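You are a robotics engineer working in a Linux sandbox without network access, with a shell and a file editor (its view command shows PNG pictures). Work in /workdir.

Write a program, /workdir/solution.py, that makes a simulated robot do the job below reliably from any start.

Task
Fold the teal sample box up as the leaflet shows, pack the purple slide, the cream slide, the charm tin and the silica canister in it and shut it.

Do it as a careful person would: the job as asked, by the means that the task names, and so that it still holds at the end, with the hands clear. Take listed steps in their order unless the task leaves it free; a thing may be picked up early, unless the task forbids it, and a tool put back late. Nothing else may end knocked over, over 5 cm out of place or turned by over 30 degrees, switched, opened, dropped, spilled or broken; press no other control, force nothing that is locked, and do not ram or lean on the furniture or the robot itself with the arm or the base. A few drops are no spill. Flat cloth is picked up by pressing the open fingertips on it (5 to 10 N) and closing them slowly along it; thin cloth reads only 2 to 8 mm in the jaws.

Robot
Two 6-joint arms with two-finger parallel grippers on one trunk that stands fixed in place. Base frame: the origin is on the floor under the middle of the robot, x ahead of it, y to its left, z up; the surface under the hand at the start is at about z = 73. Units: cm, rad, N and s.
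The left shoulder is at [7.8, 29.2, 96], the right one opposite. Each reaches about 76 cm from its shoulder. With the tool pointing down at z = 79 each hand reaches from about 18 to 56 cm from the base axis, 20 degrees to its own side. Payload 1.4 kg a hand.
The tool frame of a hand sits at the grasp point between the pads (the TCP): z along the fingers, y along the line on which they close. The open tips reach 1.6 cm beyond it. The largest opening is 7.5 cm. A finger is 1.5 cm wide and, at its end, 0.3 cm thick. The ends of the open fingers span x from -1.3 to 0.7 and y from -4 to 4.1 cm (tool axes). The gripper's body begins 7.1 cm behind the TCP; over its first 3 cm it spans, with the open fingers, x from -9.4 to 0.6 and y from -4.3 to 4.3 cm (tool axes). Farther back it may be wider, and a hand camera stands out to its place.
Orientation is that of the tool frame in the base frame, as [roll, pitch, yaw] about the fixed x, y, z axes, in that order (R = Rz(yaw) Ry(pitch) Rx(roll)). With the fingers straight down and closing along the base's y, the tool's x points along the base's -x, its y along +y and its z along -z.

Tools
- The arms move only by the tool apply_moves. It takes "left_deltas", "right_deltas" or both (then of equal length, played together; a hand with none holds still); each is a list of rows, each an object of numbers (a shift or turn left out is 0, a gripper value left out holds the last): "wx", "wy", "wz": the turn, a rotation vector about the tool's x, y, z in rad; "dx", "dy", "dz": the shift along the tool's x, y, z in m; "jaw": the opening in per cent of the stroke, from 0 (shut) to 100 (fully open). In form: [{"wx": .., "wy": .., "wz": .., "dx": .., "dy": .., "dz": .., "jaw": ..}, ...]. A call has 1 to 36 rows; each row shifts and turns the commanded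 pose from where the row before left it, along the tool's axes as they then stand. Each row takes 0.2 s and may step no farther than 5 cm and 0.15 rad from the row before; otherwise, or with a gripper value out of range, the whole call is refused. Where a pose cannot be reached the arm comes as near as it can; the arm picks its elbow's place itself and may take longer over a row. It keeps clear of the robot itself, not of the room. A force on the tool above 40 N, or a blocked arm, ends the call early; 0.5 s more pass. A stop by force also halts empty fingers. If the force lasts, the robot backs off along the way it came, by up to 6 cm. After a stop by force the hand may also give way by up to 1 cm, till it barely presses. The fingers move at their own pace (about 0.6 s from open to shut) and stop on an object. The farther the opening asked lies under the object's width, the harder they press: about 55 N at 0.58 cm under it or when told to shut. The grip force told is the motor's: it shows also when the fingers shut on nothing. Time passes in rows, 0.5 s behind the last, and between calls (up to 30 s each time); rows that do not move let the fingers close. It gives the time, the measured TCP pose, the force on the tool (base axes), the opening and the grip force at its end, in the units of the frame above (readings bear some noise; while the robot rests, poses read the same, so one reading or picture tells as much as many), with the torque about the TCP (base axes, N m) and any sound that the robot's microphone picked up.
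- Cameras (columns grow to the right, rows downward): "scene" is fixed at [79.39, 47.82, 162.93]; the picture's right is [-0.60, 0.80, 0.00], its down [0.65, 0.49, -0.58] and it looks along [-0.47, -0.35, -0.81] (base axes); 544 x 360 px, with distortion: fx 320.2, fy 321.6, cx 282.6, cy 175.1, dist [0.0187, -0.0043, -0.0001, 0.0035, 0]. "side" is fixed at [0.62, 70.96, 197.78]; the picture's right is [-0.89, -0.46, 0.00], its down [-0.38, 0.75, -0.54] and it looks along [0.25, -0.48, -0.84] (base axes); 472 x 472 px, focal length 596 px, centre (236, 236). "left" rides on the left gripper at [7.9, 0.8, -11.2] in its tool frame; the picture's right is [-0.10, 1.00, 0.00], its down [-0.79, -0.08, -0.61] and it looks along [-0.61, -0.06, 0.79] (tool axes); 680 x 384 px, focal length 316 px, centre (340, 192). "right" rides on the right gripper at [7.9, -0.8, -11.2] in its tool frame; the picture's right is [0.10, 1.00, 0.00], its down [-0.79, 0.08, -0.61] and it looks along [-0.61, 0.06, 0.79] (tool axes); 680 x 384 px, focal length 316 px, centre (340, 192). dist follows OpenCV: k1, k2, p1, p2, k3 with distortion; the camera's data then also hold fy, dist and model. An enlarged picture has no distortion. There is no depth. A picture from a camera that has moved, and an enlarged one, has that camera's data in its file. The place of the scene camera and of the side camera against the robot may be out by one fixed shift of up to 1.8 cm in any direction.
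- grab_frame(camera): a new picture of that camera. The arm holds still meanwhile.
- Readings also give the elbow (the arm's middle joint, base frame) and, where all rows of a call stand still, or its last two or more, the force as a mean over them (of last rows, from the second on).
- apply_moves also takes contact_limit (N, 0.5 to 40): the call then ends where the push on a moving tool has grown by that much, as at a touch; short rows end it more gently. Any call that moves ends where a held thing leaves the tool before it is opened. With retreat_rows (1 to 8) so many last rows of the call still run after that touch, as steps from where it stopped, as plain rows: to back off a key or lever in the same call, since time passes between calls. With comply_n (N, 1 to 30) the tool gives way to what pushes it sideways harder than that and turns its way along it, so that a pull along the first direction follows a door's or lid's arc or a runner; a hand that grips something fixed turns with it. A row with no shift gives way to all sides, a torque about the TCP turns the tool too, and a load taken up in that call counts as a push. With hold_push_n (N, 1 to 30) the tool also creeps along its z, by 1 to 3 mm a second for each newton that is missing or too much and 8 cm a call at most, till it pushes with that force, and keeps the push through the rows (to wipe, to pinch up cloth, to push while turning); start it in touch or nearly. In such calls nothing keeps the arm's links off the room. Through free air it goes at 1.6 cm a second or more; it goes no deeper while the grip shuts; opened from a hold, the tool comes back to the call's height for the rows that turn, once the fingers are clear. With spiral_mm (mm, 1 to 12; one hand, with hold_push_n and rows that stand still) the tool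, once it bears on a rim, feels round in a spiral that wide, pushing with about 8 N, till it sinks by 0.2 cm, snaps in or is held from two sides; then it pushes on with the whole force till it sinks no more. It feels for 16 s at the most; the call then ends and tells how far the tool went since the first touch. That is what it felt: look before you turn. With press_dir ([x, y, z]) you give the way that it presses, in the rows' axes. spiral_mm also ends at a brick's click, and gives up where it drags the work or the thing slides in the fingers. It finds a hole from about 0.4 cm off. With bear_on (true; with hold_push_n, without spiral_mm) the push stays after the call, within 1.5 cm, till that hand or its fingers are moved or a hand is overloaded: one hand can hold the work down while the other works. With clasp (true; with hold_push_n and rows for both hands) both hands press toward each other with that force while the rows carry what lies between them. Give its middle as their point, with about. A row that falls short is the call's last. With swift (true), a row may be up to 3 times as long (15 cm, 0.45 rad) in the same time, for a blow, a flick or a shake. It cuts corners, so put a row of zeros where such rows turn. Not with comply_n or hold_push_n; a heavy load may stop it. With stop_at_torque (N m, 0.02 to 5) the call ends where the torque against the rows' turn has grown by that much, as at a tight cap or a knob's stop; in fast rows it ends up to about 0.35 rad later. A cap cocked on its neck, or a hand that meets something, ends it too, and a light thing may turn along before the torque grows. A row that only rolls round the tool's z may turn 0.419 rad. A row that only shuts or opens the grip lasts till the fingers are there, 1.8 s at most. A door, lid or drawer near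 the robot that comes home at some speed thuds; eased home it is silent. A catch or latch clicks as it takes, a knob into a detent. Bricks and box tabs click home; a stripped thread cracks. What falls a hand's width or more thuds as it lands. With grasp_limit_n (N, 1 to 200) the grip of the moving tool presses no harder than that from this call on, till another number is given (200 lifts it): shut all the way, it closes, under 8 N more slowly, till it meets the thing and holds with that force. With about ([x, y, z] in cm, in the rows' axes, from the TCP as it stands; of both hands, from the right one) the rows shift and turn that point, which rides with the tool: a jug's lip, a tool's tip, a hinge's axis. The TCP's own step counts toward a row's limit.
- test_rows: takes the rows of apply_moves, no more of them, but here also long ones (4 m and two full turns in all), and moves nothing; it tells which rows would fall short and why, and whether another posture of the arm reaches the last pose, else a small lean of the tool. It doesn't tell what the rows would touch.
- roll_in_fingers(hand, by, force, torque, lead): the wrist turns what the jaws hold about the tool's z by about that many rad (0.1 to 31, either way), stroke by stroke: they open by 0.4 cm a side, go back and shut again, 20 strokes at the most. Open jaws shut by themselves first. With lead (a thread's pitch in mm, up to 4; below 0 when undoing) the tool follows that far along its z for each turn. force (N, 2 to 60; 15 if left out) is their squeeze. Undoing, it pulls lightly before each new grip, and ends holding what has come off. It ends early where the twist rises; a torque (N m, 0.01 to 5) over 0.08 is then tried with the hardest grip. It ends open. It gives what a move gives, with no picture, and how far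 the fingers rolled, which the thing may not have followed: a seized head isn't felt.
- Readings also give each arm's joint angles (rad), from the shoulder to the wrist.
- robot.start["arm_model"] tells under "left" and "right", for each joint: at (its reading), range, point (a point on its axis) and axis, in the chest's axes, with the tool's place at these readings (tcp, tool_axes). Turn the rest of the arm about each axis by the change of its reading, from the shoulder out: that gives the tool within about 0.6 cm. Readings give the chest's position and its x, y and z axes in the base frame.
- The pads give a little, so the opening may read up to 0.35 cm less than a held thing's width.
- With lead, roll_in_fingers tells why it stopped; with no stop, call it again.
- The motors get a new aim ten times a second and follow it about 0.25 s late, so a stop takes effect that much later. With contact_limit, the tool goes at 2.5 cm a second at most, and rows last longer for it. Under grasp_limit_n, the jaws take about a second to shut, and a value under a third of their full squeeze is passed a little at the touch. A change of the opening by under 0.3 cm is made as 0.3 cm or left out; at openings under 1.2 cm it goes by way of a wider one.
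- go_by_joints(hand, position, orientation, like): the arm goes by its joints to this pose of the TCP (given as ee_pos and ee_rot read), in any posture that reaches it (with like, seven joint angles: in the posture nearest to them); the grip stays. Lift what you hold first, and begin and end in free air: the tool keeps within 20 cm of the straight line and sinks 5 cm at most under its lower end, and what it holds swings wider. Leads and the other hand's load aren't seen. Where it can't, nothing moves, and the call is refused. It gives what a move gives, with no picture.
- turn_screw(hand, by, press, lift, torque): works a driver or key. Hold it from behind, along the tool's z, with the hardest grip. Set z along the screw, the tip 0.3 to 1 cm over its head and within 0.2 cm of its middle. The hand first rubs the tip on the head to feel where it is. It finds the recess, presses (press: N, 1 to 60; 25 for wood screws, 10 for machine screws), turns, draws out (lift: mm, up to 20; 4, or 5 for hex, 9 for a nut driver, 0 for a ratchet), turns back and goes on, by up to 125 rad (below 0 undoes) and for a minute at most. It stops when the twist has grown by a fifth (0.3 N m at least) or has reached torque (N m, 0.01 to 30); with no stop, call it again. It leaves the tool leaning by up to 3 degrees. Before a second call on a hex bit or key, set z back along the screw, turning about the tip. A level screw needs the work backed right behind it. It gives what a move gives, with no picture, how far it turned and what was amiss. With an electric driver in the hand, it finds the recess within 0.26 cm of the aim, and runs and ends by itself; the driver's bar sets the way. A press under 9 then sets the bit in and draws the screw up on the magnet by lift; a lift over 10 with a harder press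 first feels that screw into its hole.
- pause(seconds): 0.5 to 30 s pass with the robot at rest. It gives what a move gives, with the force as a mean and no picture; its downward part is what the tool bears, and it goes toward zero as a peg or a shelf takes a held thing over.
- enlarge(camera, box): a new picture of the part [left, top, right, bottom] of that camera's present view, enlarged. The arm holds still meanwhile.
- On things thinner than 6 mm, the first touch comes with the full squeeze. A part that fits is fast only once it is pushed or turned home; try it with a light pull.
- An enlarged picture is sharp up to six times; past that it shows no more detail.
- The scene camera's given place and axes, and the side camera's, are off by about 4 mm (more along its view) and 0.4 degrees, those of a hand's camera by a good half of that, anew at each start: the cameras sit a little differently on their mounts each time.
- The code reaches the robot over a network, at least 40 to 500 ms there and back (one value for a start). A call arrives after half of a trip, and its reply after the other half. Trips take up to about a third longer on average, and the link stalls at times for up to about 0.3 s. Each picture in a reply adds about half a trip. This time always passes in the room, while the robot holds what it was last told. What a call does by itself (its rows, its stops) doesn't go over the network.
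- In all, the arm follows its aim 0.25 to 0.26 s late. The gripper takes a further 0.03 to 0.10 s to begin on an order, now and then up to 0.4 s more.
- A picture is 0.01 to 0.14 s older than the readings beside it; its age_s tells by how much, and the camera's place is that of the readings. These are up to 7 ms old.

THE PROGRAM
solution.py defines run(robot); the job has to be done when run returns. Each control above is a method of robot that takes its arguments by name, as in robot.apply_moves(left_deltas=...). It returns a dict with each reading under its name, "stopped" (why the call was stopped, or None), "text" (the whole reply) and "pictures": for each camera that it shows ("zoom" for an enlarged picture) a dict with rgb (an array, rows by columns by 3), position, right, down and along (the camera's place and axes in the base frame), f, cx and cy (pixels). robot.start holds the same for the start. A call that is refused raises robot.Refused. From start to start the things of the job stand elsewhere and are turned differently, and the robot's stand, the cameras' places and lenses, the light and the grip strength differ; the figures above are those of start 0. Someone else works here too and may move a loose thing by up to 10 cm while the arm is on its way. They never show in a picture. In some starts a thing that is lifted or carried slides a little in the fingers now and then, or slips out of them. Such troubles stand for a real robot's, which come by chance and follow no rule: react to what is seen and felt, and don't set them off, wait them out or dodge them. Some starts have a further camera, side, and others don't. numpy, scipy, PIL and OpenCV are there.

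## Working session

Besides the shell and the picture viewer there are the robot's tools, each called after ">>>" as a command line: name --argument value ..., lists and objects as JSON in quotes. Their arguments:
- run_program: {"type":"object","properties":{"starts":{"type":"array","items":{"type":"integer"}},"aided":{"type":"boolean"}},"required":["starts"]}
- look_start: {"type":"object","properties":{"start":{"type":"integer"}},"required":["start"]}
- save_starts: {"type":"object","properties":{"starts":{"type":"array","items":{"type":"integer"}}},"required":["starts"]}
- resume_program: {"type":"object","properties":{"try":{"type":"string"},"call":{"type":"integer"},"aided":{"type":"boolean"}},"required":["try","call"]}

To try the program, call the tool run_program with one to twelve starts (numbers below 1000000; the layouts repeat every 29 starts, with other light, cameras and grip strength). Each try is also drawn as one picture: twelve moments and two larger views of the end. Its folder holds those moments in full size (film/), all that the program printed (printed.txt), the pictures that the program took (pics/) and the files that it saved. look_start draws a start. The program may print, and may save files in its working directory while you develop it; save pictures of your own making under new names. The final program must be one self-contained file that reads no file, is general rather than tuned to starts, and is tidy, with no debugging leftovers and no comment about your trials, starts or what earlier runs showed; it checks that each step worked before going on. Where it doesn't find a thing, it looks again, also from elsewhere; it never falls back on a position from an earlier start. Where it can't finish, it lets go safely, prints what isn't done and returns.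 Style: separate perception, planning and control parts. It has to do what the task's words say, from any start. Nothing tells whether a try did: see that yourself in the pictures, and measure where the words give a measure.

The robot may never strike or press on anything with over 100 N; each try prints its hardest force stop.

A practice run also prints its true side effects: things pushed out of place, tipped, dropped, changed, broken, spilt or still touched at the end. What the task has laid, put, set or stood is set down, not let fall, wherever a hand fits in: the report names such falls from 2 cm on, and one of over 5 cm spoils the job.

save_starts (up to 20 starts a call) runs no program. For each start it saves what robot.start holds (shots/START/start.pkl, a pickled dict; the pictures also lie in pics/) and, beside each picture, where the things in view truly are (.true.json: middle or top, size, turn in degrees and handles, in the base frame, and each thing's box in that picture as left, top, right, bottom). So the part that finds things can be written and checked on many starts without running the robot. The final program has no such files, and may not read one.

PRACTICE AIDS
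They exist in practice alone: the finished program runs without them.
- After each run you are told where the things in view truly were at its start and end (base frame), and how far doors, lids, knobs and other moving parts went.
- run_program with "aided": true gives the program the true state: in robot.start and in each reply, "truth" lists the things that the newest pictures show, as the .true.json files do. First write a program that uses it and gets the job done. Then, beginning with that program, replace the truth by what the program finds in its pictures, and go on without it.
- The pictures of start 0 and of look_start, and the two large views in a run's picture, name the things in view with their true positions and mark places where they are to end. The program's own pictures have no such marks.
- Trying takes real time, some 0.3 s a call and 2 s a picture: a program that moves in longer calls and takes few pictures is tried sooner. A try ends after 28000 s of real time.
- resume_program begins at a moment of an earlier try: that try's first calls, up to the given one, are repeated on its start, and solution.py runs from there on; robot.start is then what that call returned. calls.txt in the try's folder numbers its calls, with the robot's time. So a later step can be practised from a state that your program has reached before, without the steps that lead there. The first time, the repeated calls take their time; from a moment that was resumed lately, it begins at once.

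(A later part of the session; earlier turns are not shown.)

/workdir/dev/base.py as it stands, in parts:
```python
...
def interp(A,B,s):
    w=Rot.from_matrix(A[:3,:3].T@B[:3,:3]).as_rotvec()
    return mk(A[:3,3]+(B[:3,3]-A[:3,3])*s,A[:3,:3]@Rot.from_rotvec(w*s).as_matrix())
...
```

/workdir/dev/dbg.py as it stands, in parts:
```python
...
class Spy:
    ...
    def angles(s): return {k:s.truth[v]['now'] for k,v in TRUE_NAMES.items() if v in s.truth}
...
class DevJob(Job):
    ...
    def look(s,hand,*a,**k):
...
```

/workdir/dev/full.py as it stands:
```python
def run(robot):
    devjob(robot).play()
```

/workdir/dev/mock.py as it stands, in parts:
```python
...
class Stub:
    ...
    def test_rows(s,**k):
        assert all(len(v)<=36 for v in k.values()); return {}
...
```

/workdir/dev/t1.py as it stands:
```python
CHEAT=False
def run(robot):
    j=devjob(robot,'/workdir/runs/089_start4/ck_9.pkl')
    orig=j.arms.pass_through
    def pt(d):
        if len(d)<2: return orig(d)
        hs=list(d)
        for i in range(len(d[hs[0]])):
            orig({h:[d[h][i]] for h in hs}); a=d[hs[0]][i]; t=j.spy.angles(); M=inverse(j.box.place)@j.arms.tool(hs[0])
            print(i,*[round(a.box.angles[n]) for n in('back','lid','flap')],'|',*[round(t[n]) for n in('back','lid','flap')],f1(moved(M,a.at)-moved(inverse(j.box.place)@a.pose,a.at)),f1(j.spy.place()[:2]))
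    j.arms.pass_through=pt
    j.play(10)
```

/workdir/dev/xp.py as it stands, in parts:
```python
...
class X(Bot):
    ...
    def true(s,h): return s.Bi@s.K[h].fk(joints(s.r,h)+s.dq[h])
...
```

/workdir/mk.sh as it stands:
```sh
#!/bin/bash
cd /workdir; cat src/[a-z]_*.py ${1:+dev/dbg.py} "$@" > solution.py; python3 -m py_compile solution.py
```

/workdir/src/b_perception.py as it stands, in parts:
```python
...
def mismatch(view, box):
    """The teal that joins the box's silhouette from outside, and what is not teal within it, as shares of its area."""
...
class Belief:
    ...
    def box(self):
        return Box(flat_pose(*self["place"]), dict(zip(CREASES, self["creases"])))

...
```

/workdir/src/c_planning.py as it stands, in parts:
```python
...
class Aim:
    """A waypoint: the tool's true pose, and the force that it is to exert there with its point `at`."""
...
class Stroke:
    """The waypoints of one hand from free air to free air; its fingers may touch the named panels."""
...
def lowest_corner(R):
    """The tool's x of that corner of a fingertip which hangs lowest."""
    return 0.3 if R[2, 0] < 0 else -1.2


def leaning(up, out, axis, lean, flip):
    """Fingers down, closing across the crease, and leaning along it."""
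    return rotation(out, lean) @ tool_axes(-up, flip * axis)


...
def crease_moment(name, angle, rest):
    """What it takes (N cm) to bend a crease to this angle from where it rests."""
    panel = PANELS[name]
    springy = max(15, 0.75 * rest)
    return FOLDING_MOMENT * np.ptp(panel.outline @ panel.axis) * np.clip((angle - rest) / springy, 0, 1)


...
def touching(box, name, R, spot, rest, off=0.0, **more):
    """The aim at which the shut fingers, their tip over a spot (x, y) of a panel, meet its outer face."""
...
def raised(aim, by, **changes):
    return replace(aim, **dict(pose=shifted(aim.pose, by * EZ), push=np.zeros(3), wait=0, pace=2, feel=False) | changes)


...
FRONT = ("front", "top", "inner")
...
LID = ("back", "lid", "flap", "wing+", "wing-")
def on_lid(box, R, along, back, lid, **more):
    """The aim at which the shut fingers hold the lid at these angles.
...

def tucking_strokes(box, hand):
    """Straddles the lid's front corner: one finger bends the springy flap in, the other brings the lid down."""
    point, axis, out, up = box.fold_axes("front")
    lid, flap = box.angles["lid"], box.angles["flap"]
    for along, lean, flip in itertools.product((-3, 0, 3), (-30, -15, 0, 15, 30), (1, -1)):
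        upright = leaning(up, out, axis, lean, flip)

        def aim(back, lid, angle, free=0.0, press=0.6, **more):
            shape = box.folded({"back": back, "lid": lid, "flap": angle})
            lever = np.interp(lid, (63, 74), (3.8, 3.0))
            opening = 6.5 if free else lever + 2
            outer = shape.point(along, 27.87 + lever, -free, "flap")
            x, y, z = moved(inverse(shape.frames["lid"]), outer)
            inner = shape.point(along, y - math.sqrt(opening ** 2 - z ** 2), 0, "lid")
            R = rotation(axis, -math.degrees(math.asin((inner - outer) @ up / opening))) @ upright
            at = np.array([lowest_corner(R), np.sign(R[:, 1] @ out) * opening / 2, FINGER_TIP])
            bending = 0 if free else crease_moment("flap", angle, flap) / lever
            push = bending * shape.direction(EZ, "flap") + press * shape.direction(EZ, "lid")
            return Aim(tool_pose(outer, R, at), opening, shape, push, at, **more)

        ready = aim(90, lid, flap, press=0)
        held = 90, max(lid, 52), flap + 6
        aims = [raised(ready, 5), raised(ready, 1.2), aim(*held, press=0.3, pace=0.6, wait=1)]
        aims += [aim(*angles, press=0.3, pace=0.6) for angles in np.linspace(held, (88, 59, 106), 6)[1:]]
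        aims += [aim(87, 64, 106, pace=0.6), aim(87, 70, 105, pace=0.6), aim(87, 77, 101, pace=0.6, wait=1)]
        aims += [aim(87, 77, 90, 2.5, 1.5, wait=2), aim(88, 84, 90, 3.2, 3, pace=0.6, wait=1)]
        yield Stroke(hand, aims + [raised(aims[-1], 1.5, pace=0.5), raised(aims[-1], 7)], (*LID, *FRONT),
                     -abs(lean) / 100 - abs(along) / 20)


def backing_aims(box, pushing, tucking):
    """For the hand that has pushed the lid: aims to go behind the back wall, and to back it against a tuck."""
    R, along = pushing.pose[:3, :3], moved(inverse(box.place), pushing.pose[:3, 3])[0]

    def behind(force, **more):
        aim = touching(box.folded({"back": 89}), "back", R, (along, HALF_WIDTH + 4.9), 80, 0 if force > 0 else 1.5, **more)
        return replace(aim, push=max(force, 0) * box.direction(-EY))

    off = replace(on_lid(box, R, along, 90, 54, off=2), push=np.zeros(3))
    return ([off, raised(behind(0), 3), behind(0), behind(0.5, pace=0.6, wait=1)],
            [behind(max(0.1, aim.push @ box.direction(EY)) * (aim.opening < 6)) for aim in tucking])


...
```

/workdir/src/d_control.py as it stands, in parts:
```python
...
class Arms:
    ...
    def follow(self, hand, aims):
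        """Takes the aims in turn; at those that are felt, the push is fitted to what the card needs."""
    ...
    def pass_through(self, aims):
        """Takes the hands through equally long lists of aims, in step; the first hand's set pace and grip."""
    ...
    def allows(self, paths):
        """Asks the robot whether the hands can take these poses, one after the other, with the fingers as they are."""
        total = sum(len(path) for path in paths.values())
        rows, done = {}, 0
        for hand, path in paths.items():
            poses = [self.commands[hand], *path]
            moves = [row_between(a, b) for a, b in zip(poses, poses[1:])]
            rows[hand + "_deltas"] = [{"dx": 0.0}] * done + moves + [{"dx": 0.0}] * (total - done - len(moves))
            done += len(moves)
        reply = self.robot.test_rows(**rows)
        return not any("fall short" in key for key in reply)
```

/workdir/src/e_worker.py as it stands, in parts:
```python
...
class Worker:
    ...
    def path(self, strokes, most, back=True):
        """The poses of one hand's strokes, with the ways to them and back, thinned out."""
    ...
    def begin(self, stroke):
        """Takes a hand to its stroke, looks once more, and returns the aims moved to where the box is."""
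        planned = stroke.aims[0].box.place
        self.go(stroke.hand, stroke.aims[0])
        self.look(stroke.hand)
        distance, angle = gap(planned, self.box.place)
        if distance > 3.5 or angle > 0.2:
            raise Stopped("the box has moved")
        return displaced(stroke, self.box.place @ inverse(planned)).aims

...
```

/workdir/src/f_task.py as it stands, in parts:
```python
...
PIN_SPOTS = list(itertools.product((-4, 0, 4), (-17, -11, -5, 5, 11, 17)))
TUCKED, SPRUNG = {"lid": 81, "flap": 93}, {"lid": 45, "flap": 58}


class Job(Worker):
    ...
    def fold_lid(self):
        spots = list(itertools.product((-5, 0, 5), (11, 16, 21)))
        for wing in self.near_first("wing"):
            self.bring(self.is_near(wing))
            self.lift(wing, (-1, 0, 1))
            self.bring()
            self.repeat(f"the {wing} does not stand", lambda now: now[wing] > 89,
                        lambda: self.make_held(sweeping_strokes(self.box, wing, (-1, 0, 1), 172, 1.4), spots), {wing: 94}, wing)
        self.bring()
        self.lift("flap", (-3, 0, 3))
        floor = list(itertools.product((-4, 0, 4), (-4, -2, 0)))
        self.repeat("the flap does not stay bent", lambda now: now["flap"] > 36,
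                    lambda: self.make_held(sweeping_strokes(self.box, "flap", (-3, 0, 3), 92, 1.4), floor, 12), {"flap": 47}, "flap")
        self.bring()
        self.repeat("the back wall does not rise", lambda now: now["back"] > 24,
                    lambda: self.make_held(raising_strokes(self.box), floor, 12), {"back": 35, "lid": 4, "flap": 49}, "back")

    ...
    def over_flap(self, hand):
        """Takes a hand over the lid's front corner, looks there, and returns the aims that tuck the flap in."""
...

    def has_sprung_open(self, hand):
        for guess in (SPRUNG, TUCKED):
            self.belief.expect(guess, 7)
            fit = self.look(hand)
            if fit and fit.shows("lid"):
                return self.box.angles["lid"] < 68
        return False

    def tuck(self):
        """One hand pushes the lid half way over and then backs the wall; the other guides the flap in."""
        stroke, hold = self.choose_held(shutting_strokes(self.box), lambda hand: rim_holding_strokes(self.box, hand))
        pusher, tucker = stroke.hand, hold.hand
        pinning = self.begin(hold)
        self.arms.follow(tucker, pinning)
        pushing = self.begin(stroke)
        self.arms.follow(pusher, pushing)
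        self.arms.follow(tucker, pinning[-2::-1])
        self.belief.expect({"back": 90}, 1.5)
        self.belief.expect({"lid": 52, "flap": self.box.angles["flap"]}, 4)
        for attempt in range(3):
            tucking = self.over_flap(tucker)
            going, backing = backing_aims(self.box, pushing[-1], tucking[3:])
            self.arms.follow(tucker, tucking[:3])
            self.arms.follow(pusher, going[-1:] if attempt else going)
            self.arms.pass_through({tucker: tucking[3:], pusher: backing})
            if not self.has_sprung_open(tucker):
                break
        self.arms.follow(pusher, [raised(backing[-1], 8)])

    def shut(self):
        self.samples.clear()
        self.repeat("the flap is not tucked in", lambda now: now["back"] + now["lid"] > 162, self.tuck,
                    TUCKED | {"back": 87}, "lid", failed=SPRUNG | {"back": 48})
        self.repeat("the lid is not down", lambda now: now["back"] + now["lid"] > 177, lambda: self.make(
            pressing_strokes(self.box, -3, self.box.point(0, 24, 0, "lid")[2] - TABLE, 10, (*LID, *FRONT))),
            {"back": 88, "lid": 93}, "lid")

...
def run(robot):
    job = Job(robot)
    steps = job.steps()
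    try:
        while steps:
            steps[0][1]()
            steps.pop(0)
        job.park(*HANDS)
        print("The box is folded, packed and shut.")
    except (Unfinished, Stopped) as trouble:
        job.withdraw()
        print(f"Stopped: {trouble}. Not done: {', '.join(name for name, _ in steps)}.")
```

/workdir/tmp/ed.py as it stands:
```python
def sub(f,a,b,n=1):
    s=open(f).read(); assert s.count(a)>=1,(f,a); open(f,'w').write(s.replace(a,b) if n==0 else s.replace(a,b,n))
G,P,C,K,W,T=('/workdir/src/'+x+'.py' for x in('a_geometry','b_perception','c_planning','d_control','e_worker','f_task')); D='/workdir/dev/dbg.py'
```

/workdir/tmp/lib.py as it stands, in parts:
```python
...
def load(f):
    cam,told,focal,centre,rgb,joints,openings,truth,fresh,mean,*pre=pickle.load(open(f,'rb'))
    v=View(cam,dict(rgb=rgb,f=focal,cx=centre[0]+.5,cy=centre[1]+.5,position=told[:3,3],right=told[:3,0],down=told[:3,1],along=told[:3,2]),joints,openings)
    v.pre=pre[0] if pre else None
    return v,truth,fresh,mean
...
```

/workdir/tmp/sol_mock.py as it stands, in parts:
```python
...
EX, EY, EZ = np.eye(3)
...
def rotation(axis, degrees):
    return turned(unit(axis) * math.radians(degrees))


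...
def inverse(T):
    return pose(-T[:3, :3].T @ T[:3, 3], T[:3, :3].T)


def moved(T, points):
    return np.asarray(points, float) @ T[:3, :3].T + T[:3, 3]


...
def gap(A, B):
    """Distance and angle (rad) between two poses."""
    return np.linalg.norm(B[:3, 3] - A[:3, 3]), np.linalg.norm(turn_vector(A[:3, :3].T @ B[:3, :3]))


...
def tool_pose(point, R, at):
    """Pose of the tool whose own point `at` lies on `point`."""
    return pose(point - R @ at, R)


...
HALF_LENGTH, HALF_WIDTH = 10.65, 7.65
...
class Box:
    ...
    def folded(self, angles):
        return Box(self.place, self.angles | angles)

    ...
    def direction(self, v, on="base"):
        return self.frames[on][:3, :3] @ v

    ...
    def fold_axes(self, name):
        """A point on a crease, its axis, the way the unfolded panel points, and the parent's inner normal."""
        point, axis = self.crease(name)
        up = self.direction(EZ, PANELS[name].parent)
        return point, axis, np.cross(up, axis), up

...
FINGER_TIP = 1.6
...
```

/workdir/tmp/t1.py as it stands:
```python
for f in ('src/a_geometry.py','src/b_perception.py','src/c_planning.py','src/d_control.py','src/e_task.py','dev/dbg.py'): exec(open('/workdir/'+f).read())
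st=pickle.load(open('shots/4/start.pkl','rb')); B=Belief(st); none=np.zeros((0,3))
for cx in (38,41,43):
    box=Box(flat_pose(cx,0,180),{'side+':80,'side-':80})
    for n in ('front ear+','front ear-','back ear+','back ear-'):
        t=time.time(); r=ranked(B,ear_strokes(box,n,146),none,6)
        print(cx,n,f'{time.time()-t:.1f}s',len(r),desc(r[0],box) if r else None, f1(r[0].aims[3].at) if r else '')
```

>>> resume_program --try "089_start4" --call 649 --aided true

```text
start 4: the program ran to its end; ended at 2122 s after 242 calls; force stops 0; side effects: none; picture: runs/092_start4/film.png
truly, at the start (base frame, cm): teal sample box middle [41.2, 5.8, 73.1], turned -179.0 degrees; purple slide middle [29.1, 44.7, 75.2], turned -108.0 degrees; teal sample box inside top [41.2, 5.6, 73.3], turned -179.0 degrees; cream slide middle [52.5, 45.4, 75.2], turned 34.0 degrees; charm tin middle [26.9, -25.5, 74.1], turned 13.0 degrees; silica canister middle [43.0, -36.8, 74.5], turned 57.0 degrees; teal sample box inner wall middle [41.0, 22.9, 73.1], turned to -0.0 degrees (shut 90.0, open 0.0); teal sample box right front ear middle [27.5, 15.8, 73.1], turned to -0.0 degrees (shut 90.0, open 0.0); teal sample box wall top middle [41.0, 19.7, 73.1], turned to -0.0 degrees (shut 90.0, open 0.0); teal sample box front wall middle [41.1, 16.4, 73.1], turned to -0.0 degrees (shut 90.0, open 0.0); teal sample box right side middle [27.6, 5.6, 73.1], turned to 0.0 degrees (shut 90.0, open 0.0); teal sample box right back ear middle [27.8, -4.7, 73.1], turned to 0.0 degrees (shut 90.0, open 0.0); teal sample box right lid wing middle [29.1, -15.5, 73.1], turned to 0.0 degrees (shut 90.0, open 0.0); teal sample box left front ear middle [54.7, 16.2,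 73.1], turned to -0.0 degrees (shut 90.0, open 0.0); teal sample box back wall middle [41.4, -4.8, 73.1], turned to -0.0 degrees (shut 90.0, open 0.0); teal sample box lid middle [41.5, -14.9, 73.1], turned to -0.0 degrees (shut 90.0, open 0.0)
truly, at the end (base frame, cm): teal sample box middle [40.6, 24.1, 73.1], turned -174.0 degrees; purple slide middle [42.2, 27.4, 75.5], turned -87.0 degrees; teal sample box inside top [40.6, 23.9, 73.3], turned -174.0 degrees; cream slide middle [42.9, 20.1, 75.5], turned -88.0 degrees; charm tin middle [32.4, 26.3, 74.4], turned -24.0 degrees; silica canister middle [32.5, 20.5, 74.8], turned -27.0 degrees; teal sample box wall top middle [39.8, 31.4, 79.1], turned to 83.0 degrees (shut 90.0, open 0.0); teal sample box front wall middle [39.8, 31.7, 76.1], turned to 89.6 degrees (shut 90.0, open 0.0); teal sample box inner wall middle [39.9, 31.0, 76.2], turned to 96.3 degrees (shut 90.0, open 0.0); teal sample box lid flap middle [39.9, 30.6, 76.0], turned to 85.7 degrees (shut 90.0, open 0.0); teal sample box lid middle [40.6, 23.4, 78.8], turned to 94.1 degrees (shut 90.0, open 0.0); teal sample box right lid wing middle [30.4, 22.6, 76.5], turned to 89.0 degrees (shut 90.0, open 0.0); teal sample box right side middle [29.9, 23.0, 76.1], turned to 89.6 degrees (shut 90.0, open 0.0); teal sample box right back ear middle [33.6, 16.0, 76.1], turned to 89.6 degrees (shut 90.0, open 0.0); teal sample box back wall middle [41.3, 16.4, 76.1], turned to 88.0 degrees (shut 90.0, open 0.0); teal sample box left lid wing middle [50.7, 24.7, 76.5], turned to 92.2 degrees (shut 90.0, open 0.0)
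truly, parts that move: teal sample box inner wall turns from 90 (shut) to 0 (open) degrees: -0 at the start, -0 to 96.8 on the way, 96.3 at the end; teal sample box right front ear turns from 90 (shut) to 0 (open) degrees: -0 at the start, -0 to 89.6 on the way, 89.6 at the end; teal sample box wall top turns from 90 (shut) to 0 (open) degrees: -0 at the start, -0 to 83 on the way, 83 at the end; teal sample box front wall turns from 90 (shut) to 0 (open) degrees: -0 at the start, -0 to 90 on the way, 89.6 at the end; teal sample box right side turns from 90 (shut) to 0 (open) degrees: 0 at the start, 0 to 89.6 on the way, 89.6 at the end; teal sample box right back ear turns from 90 (shut) to 0 (open) degrees: 0 at the start, 0 to 91.6 on the way, 89.6 at the end; teal sample box right lid wing turns from 90 (shut) to 0 (open) degrees: 0 at the start, 0 to 89.5 on the way, 89 at the end; teal sample box left front ear turns from 90 (shut) to 0 (open) degrees: -0 at the start, -0 to -0 on the way, -0 at the end
4 -0.2] [40.3 16.1]
3 88 59 98 | 57 42 62 [-0.2 0.8 -0.1] [40.3 16.5]
4 88 59 106 | 56 40 62 [-0.1 1.2 0.1] [40.3 16.7]
5 87 64 106 | 56 40 62 [-0.1 1.3 -0.1] [40.3 16.7]
6 87 70 105 | 56 40 62 [-0.1 1.3 0.2] [40.2 16.8]
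7 87 77 101 | 56 40 62 [-0.0 1.2 -0.0] [40.2 16.9]
8 87 77 90 | 49 40 62 [0.1 -0.3 -0.2] [40.2 16.9]
9 88 84 90 | 49 40 62 [-0.1 -0.2 -0.1] [40.2 16.9]
10 88 84 90 | 49 40 62 [0.2 -0.1 -0.3] [40.2 16.9]
11 88 84 90 | 49 40 62 [0.3 -0.1 -0.2] [40.2 16.9]
0 90 59 77 | 85 65 71 [-0.5 -0.2 -0.0] [40.1 17.0]
1 89 59 84 | 84 65 77 [-0.4 -0.1 0.0] [40.1 17.0]
2 89 59 91 | 84 65 82 [0.6 -0.3 0.0] [40.4 17.1]
3 88 59 99 | 84 64 95 [0.5 0.0 0.0] [40.5 17.1]
4 88 59 106 | 84 64 106 [-0.8 0.2 -0.1] [40.4 17.1]
5 87 64 106 | 85 66 108 [-0.7 0.2 0.0] [40.3 17.1]
6 87 70 105 | 85 68 112 [0.7 0.5 0.2] [40.4 17.1]
7 87 77 101 | 86 73 113 [0.5 0.6 0.5] [40.5 17.1]
8 87 77 90 | 90 73 72 [-0.2 0.0 -0.3] [40.1 17.6]
9 88 84 90 | 90 82 62 [0.8 0.0 -0.3] [40.2 17.8]
10 88 84 90 | 88 77 62 [0.5 -0.0 -0.2] [40.3 17.8]
11 88 84 90 | 83 60 62 [0.3 0.1 -0.4] [40.3 17.8]
0 90 57 72 | 57 43 62 [0.1 0.2 0.1] [40.2 20.5]
1 89 57 81 | 57 43 62 [0.1 0.3 -0.2] [40.2 20.7]
2 89 58 89 | 56 43 62 [-0.0 0.5 -0.1] [40.1 20.9]
3 88 58 98 | 56 42 62 [-0.1 0.9 -0.1] [40.1 21.2]
4 88 59 106 | 56 41 62 [-0.0 1.1 -0.0] [40.1 21.4]
5 87 64 106 | 56 41 62 [0.0 1.2 -0.1] [40.1 21.5]
6 87 70 105 | 56 41 62 [0.2 1.4 0.2] [40.1 21.5]
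7 87 77 101 | 56 41 62 [-0.0 1.5 0.5] [40.1 21.7]
8 87 77 90 | 49 41 62 [0.2 -0.3 -0.4] [40.1 21.7]
9 88 84 90 | 49 41 62 [0.1 -0.2 -0.2] [40.1 21.7]
10 88 84 90 | 49 41 62 [0.1 -0.1 -0.2] [40.1 21.7]
11 88 84 90 | 49 41 62 [0.2 -0.0 -0.4] [40.1 21.7]
0 90 60 77 | 85 65 72 [0.7 -0.1 0.1] [40.3 21.8]
1 89 60 84 | 84 65 77 [0.5 -0.2 0.1] [40.3 21.8]
2 89 59 91 | 84 65 87 [-0.5 -0.1 -0.1] [40.0 21.7]
3 88 59 99 | 84 64 95 [0.7 -0.0 -0.0] [40.2 21.8]
4 88 59 106 | 84 63 105 [0.6 0.2 0.1] [40.2 21.8]
5 87 64 106 | 85 66 108 [-0.5 0.3 0.0] [40.1 21.7]
6 87 70 105 | 85 68 113 [-0.5 0.7 0.4] [40.1 21.7]
7 87 77 101 | 86 73 117 [0.9 0.8 0.3] [40.1 21.7]
8 87 77 90 | 86 74 92 [0.3 0.3 -0.1] [40.5 23.2]
9 88 84 90 | 86 77 95 [0.1 0.8 0.5] [40.6 23.7]
10 88 84 90 | 86 77 95 [0.2 0.2 -0.2] [40.6 24.1]
11 88 84 90 | 86 77 95 [0.0 0.2 -0.1] [40.6 24.1]
10 c890 lid=79x4 lid=94
END [40.6 24.1 -174.0] front=90 top=83 inner=96 back=88 lid=94 flap=86 s+=90 s-=90? fe+=90? fe-=90? be+=90 be-=90? w+=89 w-=92 purp[-1.9 -3.1 2.5] crea[-1.9 4.2 2.5] char[7.9 -3.0 1.4] sili[8.4 2.7 1.8]
```

```bash
cd /workdir && head -38 runs/092_start4/printed.txt; grep -E "LOOK|TRY" runs/092_start4/log.txt | head -30
```

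```text
0 90 53 63 | 90 55 60 [0.1 -0.2 -0.3] [41.0 6.1]
1 89 55 74 | 90 57 70 [0.1 -0.2 -0.4] [41.0 6.1]
2 89 56 85 | 90 58 82 [0.1 -0.1 -0.4] [41.0 6.1]
3 88 58 95 | 90 58 90 [0.1 -0.2 -0.1] [41.0 6.1]
4 88 59 106 | 90 58 100 [0.1 -0.3 0.0] [41.0 6.1]
5 87 64 106 | 90 62 111 [0.1 0.0 -0.1] [41.0 6.1]
6 87 70 105 | 90 66 114 [0.1 0.4 -0.1] [41.0 6.1]
7 87 77 101 | 90 68 122 [0.0 1.2 0.4] [41.0 6.2]
8 87 77 90 | 90 69 97 [-0.0 0.7 -0.2] [41.1 7.5]
9 88 84 90 | 90 69 98 [-0.1 1.5 1.0] [41.1 7.5]
10 88 84 90 | 90 69 88 [-0.2 0.4 0.1] [41.0 8.0]
11 88 84 90 | 85 55 67 [0.1 0.1 -0.3] [41.0 8.1]
0 90 54 79 | 54 38 67 [0.1 0.1 -0.2] [40.9 11.3]
1 89 55 86 | 54 38 67 [-0.1 0.2 -0.1] [40.9 11.4]
2 89 56 93 | 54 38 67 [-0.1 0.4 -0.1] [40.9 11.5]
3 88 58 99 | 54 38 67 [-0.3 0.7 0.1] [40.9 11.7]
4 88 59 106 | 54 38 67 [-0.4 0.8 0.2] [40.9 11.7]
5 87 64 106 | 54 38 67 [-0.0 0.8 0.1] [40.9 11.8]
6 87 70 105 | 54 38 67 [-0.2 1.0 -0.1] [40.9 11.9]
7 87 77 101 | 54 38 67 [-0.2 0.9 0.1] [40.9 11.9]
8 87 77 90 | 49 38 67 [0.2 -0.4 -0.2] [40.9 11.9]
9 88 84 90 | 49 38 67 [-0.0 -0.2 0.0] [40.9 11.9]
10 88 84 90 | 49 38 67 [0.1 -0.3 -0.3] [40.9 12.0]
11 88 84 90 | 49 38 67 [0.1 -0.3 -0.4] [40.9 12.0]
0 90 56 79 | 89 58 75 [-0.1 -0.2 0.1] [40.9 12.1]
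1 89 57 86 | 87 61 81 [-0.7 -0.2 -0.1] [40.5 12.2]
2 89 58 93 | 86 61 88 [0.4 -0.2 0.1] [40.7 12.2]
3 88 58 99 | 86 62 98 [-0.8 -0.0 -0.0] [40.6 12.3]
4 88 59 106 | 85 62 103 [0.4 -0.2 0.1] [40.7 12.4]
5 87 64 106 | 85 66 109 [-1.0 0.1 0.1] [40.7 12.4]
6 87 70 105 | 86 69 114 [-0.8 0.4 0.2] [40.6 12.4]
7 87 77 101 | 86 72 113 [-0.7 0.6 0.6] [40.6 12.4]
8 87 77 90 | 90 71 74 [0.4 0.0 0.0] [40.9 12.9]
9 88 84 90 | 90 81 62 [-0.5 -0.1 -0.2] [40.5 13.2]
10 88 84 90 | 88 77 63 [0.1 -0.1 -0.3] [40.5 13.2]
11 88 84 90 | 83 60 63 [0.1 -0.2 -0.3] [40.5 13.2]
0 90 57 76 | 58 43 63 [0.1 0.2 -0.0] [40.3 16.0]
1 89 58 83 | 58 43 63 [-0.1 0.2 -0.3] [40.3 16.0]
649 ## TRY the flap is not tucked in ('lid',) 1
654 LOOK left 0.91 n107 err[-0.8 0.4 0.0] 
657 LOOK right 0.96 n159 err[-0.8 0.4 0.1] 
665 LOOK left 0.92 n79 err[-0.8 0.4 0.1] 
682 LOOK left 0.86 n74 err[-1.8 0.3 1.9] lid52/55
687 LOOK left -1.00 n0 err[-1.8 0.1 1.9] back87/53 lid52/38
702 LOOK left -1.00 n0 err[-1.7 -3.6 1.9] back87/49 lid45/38 flap58/67
703 LOOK left -1.00 n0 err[-1.7 -3.6 1.9] back87/49 lid81/38 flap93/67
708 LOOK left -1.00 n0 err[-1.7 -3.6 1.9] lid81/38 flap93/66
711 LOOK left -1.00 n0 err[-1.7 -3.6 1.9] back87/49 lid81/38 flap93/66
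715 LOOK right 0.97 n176 err[-1.0 0.5 1.7] back43/49 lid44/38 flap58/66
715 ## TRY the flap is not tucked in ('lid',) 2
720 LOOK left 0.96 n120 err[-1.0 0.2 1.8] back43/49 flap58/66
723 LOOK right 1.00 n59 err[-1.0 0.3 1.8] lid42/38
730 LOOK left 0.96 n79 err[-1.0 0.2 1.8] 
745 LOOK left 0.91 n126 err[-1.4 0.2 1.3] 
750 LOOK left -1.00 n0 err[-1.3 0.1 1.3] back86/61 lid57/45
765 LOOK left -1.00 n0 err[-1.1 -3.5 1.3] back86/49 lid45/40 flap58/62
766 LOOK left -1.00 n0 err[-1.1 -3.5 1.3] back86/49 lid81/40 flap93/62
771 LOOK left -1.00 n0 err[-1.1 -3.5 1.3] lid81/41 flap93/62
774 LOOK left -1.00 n0 err[-1.1 -3.5 1.3] back87/50 lid81/41 flap93/62
778 LOOK right 0.98 n165 err[-1.1 0.4 1.1] back45/50 lid47/41 flap58/62
778 ## TRY the flap is not tucked in ('lid',) 3
783 LOOK left 0.96 n122 err[-1.2 0.3 1.3] back45/50 flap58/62
786 LOOK right 0.97 n61 err[-1.2 0.3 1.3] lid45/41
793 LOOK left 0.86 n77 err[-1.2 0.2 1.2] lid59/62
808 LOOK left 0.89 n113 err[-1.7 0.3 0.9] lid56/60 flap58/62
813 LOOK left -1.00 n0 err[-1.7 0.1 0.9] back86/61 lid56/46 flap58/62
828 LOOK left -1.00 n0 err[-1.5 -3.6 0.9] back86/49 lid45/41 flap58/62
829 LOOK left -1.00 n0 err[-1.5 -3.6 0.9] back86/49 lid81/41 flap93/62
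```

```bash
cd /workdir && cat > tmp/e1.py <<'EOF'
exec(open('/workdir/tmp/ed.py').read())
a=open(C).read(); i=a.index('def tucking_strokes'); j=a.index('def backing_aims')
a=a[:i]+'''def tucking_strokes(box, hand):
    """Straddles the lid's front corner: one finger bends the springy flap in, the other brings the lid down."""
    point, axis, out, up = box.fold_axes("front")
    lid, flap = box.angles["lid"], box.angles["flap"]
    for along, lean, flip in itertools.product((-3, 0, 3), (-30, -15, 0, 15, 30), (1, -1)):
        upright = leaning(up, out, axis, lean, flip)

        def aim(lid, angle, press, share=1.0, free=0.0, **more):
            """The front fingertip slides up the flap as the lid sinks, so that it stays above the rim."""
            shape = box.folded({"back": 89, "lid": lid, "flap": angle})
            lever = np.interp(lid, (62, 80), (3.8, 2.0))
            opening = max(lever + 2, 5) + free
            outer = shape.point(along, 27.87 + lever, -free, "flap")
            x, y, z = moved(inverse(shape.frames["lid"]), outer)
            inner = shape.point(along, y - math.sqrt(opening ** 2 - z ** 2), 0, "lid")
            R = rotation(axis, -math.degrees(math.asin((inner - outer) @ up / opening))) @ upright
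            at = np.array([lowest_corner(R), np.sign(R[:, 1] @ out) * opening / 2, FINGER_TIP])
            push = share * crease_moment("flap", angle, flap) / 3.8 * shape.direction(EZ, "flap") + press * shape.direction(EZ, "lid")
            return Aim(tool_pose(outer, R, at), opening, shape, push, at, pace=0.6, **more)

        ready, held = aim(lid, flap, 0), (max(lid, 52), flap + 6)
        aims = [raised(ready, 5), raised(ready, 1.2), aim(*held, 0.3, wait=1)]
        aims += [aim(*angles, 0.3) for angles in np.linspace(held, (59, 106), 6)[1:]]
        aims += [aim(64, 105, 1), aim(70, 103, 2), aim(76, 101, 2.5), aim(81, 99, 3, wait=1), aim(82, 96, 3, 0.5),
                 aim(83, 90, 3, 0, wait=2), aim(85, 90, 3, 0, 2, wait=2)]
        yield Stroke(hand, aims + [raised(aims[-1], 1.5, pace=0.5), raised(aims[-1], 7)], (*LID, *FRONT),
                     -abs(lean) / 100 - abs(along) / 20)


'''+a[j:]
open(C,'w').write(a)
sub(C,'''        aim = touching(box.folded({"back": 89}), "back", R, (along, HALF_WIDTH + 4.9), 80, 0 if force > 0 else 1.5, **more)
        return replace(aim, push=max(force, 0) * box.direction(-EY))
''','''        aim = touching(box.folded({"back": 89}), "back", R, (along, HALF_WIDTH + 4.9), 80, gap, **more)
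        return replace(aim, push=force * box.direction(-EY))
''')
sub(C,'def behind(force, **more):','def behind(force, gap=0.0, **more):')
sub(C,'''    return ([off, raised(behind(0), 3), behind(0), behind(0.5, pace=0.6, wait=1)],
            [behind(max(0.1, aim.push @ box.direction(EY)) * (aim.opening < 6)) for aim in tucking])''','''    forces = [aim.push @ box.direction(EY) for aim in tucking]
    return ([off, raised(behind(0, 1.5), 3), behind(0, 1.5), behind(0.5, pace=0.6, wait=1)],
            [behind(max(force, 0), 0.5 * (aim.box.angles["lid"] > 82.5)) for force, aim in zip(forces, tucking)])''')
sub(C,'80, gap, **more)','80, off, **more)'); sub(C,'def behind(force, gap=0.0, **more):','def behind(force, off=0.0, **more):')
sub(C,'''    off = replace(on_lid(box, R, along, 90, 54, off=2), push=np.zeros(3))''','''    leaving = replace(on_lid(box, R, along, 90, 54, off=2), push=np.zeros(3))''')
sub(C,'return ([off, raised','return ([leaving, raised')
a=open(T).read(); i=a.index('    def has_sprung_open'); j=a.index('    def tuck(self):'); a=a[:i]+a[j:]
i=a.index('        for attempt in range(3):'); j=a.index('        self.arms.follow(pusher, [raised(backing[-1], 8)])')
a=a[:i]+'''        tucking = self.over_flap(tucker)
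        going, backing = backing_aims(self.box, pushing[-1], tucking[3:])
        self.arms.follow(tucker, tucking[:3])
        self.arms.follow(pusher, going)
        self.arms.pass_through({tucker: tucking[3:], pusher: backing})
'''+a[j:]
open(T,'w').write(a)
sub(T,'''TUCKED, SPRUNG = {"lid": 81, "flap": 93}, {"lid": 45, "flap": 58}
''','')
sub(T,'''TUCKED | {"back": 87}, "lid", failed=SPRUNG | {"back": 48})''','''{"back": 87, "lid": 82, "flap": 93}, "lid", failed={"back": 49, "lid": 41, "flap": 62})''')
sub(T,'''92, 1.4), floor, 12), {"flap": 47}, "flap")''','''104, 1.4), floor, 12), {"flap": 54}, "flap")''')
sub(T,'''now["flap"] > 36''','''now["flap"] > 40''')
sub(T,'''{"back": 35, "lid": 4, "flap": 49}''','''{"back": 33, "lid": 2, "flap": 54}''')
EOF
python3 tmp/e1.py && sed -i 's/    j.play(10)/    Job.__dict__; globals().update(TRIES=2); j.play(10)/' dev/t1.py && ./mk.sh dev/t1.py
```

```text
(no output)
```

>>> resume_program --try "089_start4" --call 649 --aided true

```text
start 4: the program ran to its end; ended at 1768 s after 51 calls; force stops 0; side effects: none; picture: runs/093_start4/film.png
truly, at the start (base frame, cm): teal sample box middle [41.2, 5.8, 73.1], turned -179.0 degrees; purple slide middle [29.1, 44.7, 75.2], turned -108.0 degrees; teal sample box inside top [41.2, 5.6, 73.3], turned -179.0 degrees; cream slide middle [52.5, 45.4, 75.2], turned 34.0 degrees; charm tin middle [26.9, -25.5, 74.1], turned 13.0 degrees; silica canister middle [43.0, -36.8, 74.5], turned 57.0 degrees; teal sample box inner wall middle [41.0, 22.9, 73.1], turned to -0.0 degrees (shut 90.0, open 0.0); teal sample box right front ear middle [27.5, 15.8, 73.1], turned to -0.0 degrees (shut 90.0, open 0.0); teal sample box wall top middle [41.0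, 19.7, 73.1], turned to -0.0 degrees (shut 90.0, open 0.0); teal sample box front wall middle [41.1, 16.4, 73.1], turned to -0.0 degrees (shut 90.0, open 0.0); teal sample box right side middle [27.6, 5.6, 73.1], turned to 0.0 degrees (shut 90.0, open 0.0); teal sample box right back ear middle [27.8, -4.7, 73.1], turned to 0.0 degrees (shut 90.0, open 0.0); teal sample box right lid wing middle [29.1, -15.5, 73.1], turned to 0.0 degrees (shut 90.0, open 0.0); teal sample box left front ear middle [54.7, 16.2, 73.1], turned to -0.0 degrees (shut 90.0, open 0.0); teal sample box back wall middle [41.4, -4.8, 73.1], turned to -0.0 degrees (shut 90.0, open 0.0); teal sample box lid middle [41.5, -14.9, 73.1], turned to -0.0 degrees (shut 90.0, open 0.0)
truly, at the end (base frame, cm): teal sample box middle [41.0, 8.0, 73.1], turned -176.0 degrees; purple slide middle [42.8, 10.5, 75.5], turned -89.0 degrees; teal sample box inside top [41.0, 7.9, 73.3], turned -176.0 degrees; cream slide middle [43.2, 4.2, 75.5], turned -89.0 degrees; charm tin middle [33.1, 9.8, 74.4], turned -26.0 degrees; silica canister middle [32.9, 4.7, 74.8], turned -28.0 degrees; teal sample box wall top middle [40.4, 15.4, 79.1], turned to 83.0 degrees (shut 90.0, open 0.0); teal sample box front wall middle [40.4, 15.7, 76.1], turned to 89.6 degrees (shut 90.0, open 0.0); teal sample box inner wall middle [40.5, 15.0, 76.2], turned to 96.7 degrees (shut 90.0, open 0.0); teal sample box lid flap middle [40.5, 14.6, 76.0], turned to 85.3 degrees (shut 90.0, open 0.0); teal sample box lid middle [41.0, 7.3, 78.8], turned to 94.1 degrees (shut 90.0, open 0.0); teal sample box right side middle [30.3, 7.3, 76.1], turned to 89.6 degrees (shut 90.0, open 0.0); teal sample box right lid wing middle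 [30.8, 6.9, 76.5], turned to 89.3 degrees (shut 90.0, open 0.0); teal sample box left lid wing middle [51.1, 8.3, 76.5], turned to 92.5 degrees (shut 90.0, open 0.0); teal sample box left side middle [51.6, 8.8, 76.1], turned to 89.8 degrees (shut 90.0, open 0.0); teal sample box right back ear middle [33.8, 0.1, 76.1], turned to 89.5 degrees (shut 90.0, open 0.0)
truly, parts that move: teal sample box inner wall turns from 90 (shut) to 0 (open) degrees: -0 at the start, -0 to 96.8 on the way, 96.7 at the end; teal sample box right front ear turns from 90 (shut) to 0 (open) degrees: -0 at the start, -0 to 89.6 on the way, 89.6 at the end; teal sample box wall top turns from 90 (shut) to 0 (open) degrees: -0 at the start, -0 to 83 on the way, 83 at the end; teal sample box front wall turns from 90 (shut) to 0 (open) degrees: -0 at the start, -0 to 89.6 on the way, 89.6 at the end; teal sample box right side turns from 90 (shut) to 0 (open) degrees: 0 at the start, 0 to 89.6 on the way, 89.6 at the end; teal sample box right back ear turns from 90 (shut) to 0 (open) degrees: 0 at the start, 0 to 91.6 on the way, 89.5 at the end; teal sample box right lid wing turns from 90 (shut) to 0 (open) degrees: 0 at the start, 0 to 89.5 on the way, 89.3 at the end; teal sample box left front ear turns from 90 (shut) to 0 (open) degrees: -0 at the start, -0 to -0 on the way, -0 at the end
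0 89 53 63 | 90 56 60 [0.0 -0.1 -0.4] [41.0 6.1]
1 89 55 74 | 90 58 70 [0.1 -0.1 -0.5] [41.0 6.1]
2 89 56 85 | 90 59 80 [0.1 -0.1 -0.4] [41.0 6.1]
3 89 58 95 | 90 60 89 [0.1 -0.2 -0.2] [41.0 6.1]
4 89 59 106 | 90 61 96 [0.1 -0.4 0.1] [41.0 6.1]
5 89 64 105 | 90 66 101 [0.2 -0.2 -0.2] [41.0 6.1]
6 89 70 103 | 90 70 110 [0.2 0.3 -0.3] [41.0 6.1]
7 89 76 101 | 90 73 108 [0.3 0.4 0.1] [41.0 6.1]
8 89 81 99 | 90 79 104 [0.3 0.3 0.0] [41.0 6.1]
9 89 82 96 | 90 81 103 [0.2 0.2 -0.1] [41.0 6.1]
10 89 83 90 | 90 82 102 [0.2 0.2 -0.2] [41.0 6.1]
11 89 85 90 | 87 85 93 [-0.1 0.8 0.1] [41.2 7.3]
12 89 85 90 | 87 85 93 [0.1 0.0 -0.6] [41.0 8.0]
13 89 85 90 | 87 85 93 [0.0 0.1 -0.6] [41.0 8.0]
10 c699 lid=84 lid=93
END [41.0 8.0 -176.0] front=90 top=83 inner=97 back=88? lid=94 flap=85 s+=90 s-=90 fe+=90? fe-=90? be+=90 be-=90? w+=89 w-=92 purp[-2.0 -2.4 2.5] crea[-1.9 3.9 2.5] char[7.8 -2.3 1.4] sili[8.3 2.7 1.8]
```

```bash
cd /workdir && cat > tmp/e1.py <<'EOF'
exec(open('/workdir/tmp/ed.py').read())
sub(C,'np.interp(lid, (62, 80), (3.8, 2.0))','np.interp(lid, (62, 80, 84), (3.8, 2.1, 1.0))')
sub(C,'aim(83, 90, 3, 0, wait=2), aim(85, 90, 3, 0, 2, wait=2)]','aim(84, 92, 3, 0, wait=2), aim(84, 90, 3, 0, 2, wait=2)]')
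sub(W,'''        self.look(stroke.hand)
        distance, angle = gap(planned, self.box.place)
        if distance > 3.5 or angle > 0.2:
''','''        lost = not self.look(stroke.hand) and (mismatch(self.view, self.box) > (0.25, 0.6)).any()
        distance, angle = gap(planned, self.box.place)
        if lost or distance > 3.5 or angle > 0.2:
''')
sub(K,'''        reply = self.robot.test_rows(**rows)
        return not any("fall short" in key for key in reply)''','''        try:
            return not any("fall short" in key for key in self.robot.test_rows(**rows))
        except self.robot.Refused:
            return False''')
sub(T,'except (Unfinished, Stopped) as trouble:','except (Unfinished, Stopped, robot.Refused) as trouble:')
EOF
python3 tmp/e1.py && ./mk.sh dev/full.py && cp -r src dev/src_ctx10
python3 - <<'EOF'
import sys; sys.path.insert(0,'/workdir/tmp')
import json,glob
for n in range(29):
    f=glob.glob(f'/workdir/shots/{n}/pics/*scene*.true.json')
    T={}
    for g in glob.glob(f'/workdir/shots/{n}/pics/*.true.json'):
        d=json.load(open(g)); d=d if isinstance(d,list) else d.get('things',d)
        for t in d: T[t['name']]=t
    s=f"{n:2d}"
    for k in ['teal sample box','purple slide','cream slide','charm tin','silica canister']:
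        t=T.get(k); s+=f" {k[:4]} "+(f"{t['centre'][0]:.0f},{t['centre'][1]:.0f}"+(f",{t['yaw']:.0f}" if 'slide' in k or 'box' in k else '') if t else '?')
    print(s)
EOF
```

```text
 0 teal 37,2,170 purp 32,32,-51 crea 55,38,-23 char 29,-47 sili 32,-41
 1 teal 41,5,161 purp 39,36,-84 crea 63,37,-53 char 32,-32 sili 56,-42
 2 teal 41,3,144 purp 34,33,-147 crea 54,34,83 char 46,-38 sili 41,-39
 3 teal 34,-11,26 purp 32,28,69 crea 52,25,-46 char 25,-34 sili 43,-41
 4 teal 41,6,-179 purp 29,45,-108 crea 52,45,34 char 27,-26 sili 43,-37
 5 teal 44,-3,166 purp 30,23,-172 crea 51,32,-149 char 54,-52 sili 42,-45
 6 teal 47,8,-162 purp 39,40,136 crea 63,40,-146 char 48,-36 sili 34,-19
 7 teal 52,8,160 purp 67,48,-82 crea 45,39,104 char 68,-30 sili 55,-36
 8 teal 46,-3,-170 purp 39,29,152 crea 70,30,-18 char 34,-37 sili 55,-44
 9 teal 50,12,172 purp 38,38,-16 crea 56,45,-7 char 54,-27 sili 32,-27
10 teal 49,5,149 purp 50,50,180 crea 69,48,176 char 50,-29 sili 57,-26
11 teal 50,10,158 purp 47,49,26 crea 71,46,-132 char 67,-7 sili 73,-11
12 teal 43,-16,-164 purp 49,26,-54 crea 63,20,-8 char 53,-53 sili 32,-40
13 teal 43,0,146 purp 30,49,136 crea 51,32,-83 char 56,-22 sili 42,-40
14 teal 45,4,-144 purp 49,43,-153 crea 61,32,-168 char 50,-34 sili 44,-32
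15 teal 43,-6,143 purp 40,36,128 crea 58,33,-10 char 49,-48 sili 50,-36
16 teal 43,-5,166 purp 46,32,-62 crea 59,22,-84 char 50,-43 sili 36,-48
17 teal 45,16,146 purp 45,52,-22 crea 69,39,110 char 34,-21 sili 51,-26
18 teal 50,-9,-17 purp 35,34,-167 crea 46,30,161 char 58,-43 sili 48,-43
19 teal 49,12,-172 purp 40,42,119 crea 65,37,-34 char 62,-25 sili 47,-27
20 teal 50,6,153 purp 42,38,-64 crea 63,42,7 char 34,-34 sili 46,-41
21 teal 45,-2,-175 purp 35,26,13 crea 51,40,122 char 42,-44 sili 39,-39
22 teal 32,10,6 purp 30,54,112 crea 53,50,173 char 45,-24 sili 51,-33
23 teal 43,-4,168 purp 38,28,36 crea 57,30,48 char 42,-46 sili 68,-43
24 teal 50,-12,162 purp 41,22,32 crea 75,26,168 char 41,-54 sili 33,-47
25 teal 35,13,-159 purp 30,44,-106 crea 48,43,-171 char 33,-34 sili 44,-30
26 teal 44,-6,160 purp 34,39,-11 crea 60,36,-11 char 52,-47 sili 58,-25
27 teal 46,-3,176 purp 39,28,3 crea 67,31,-107 char 48,-53 sili 49,-46
28 teal 49,6,162 purp 73,24,136 crea 74,37,87 char 49,-32 sili 62,-36
```

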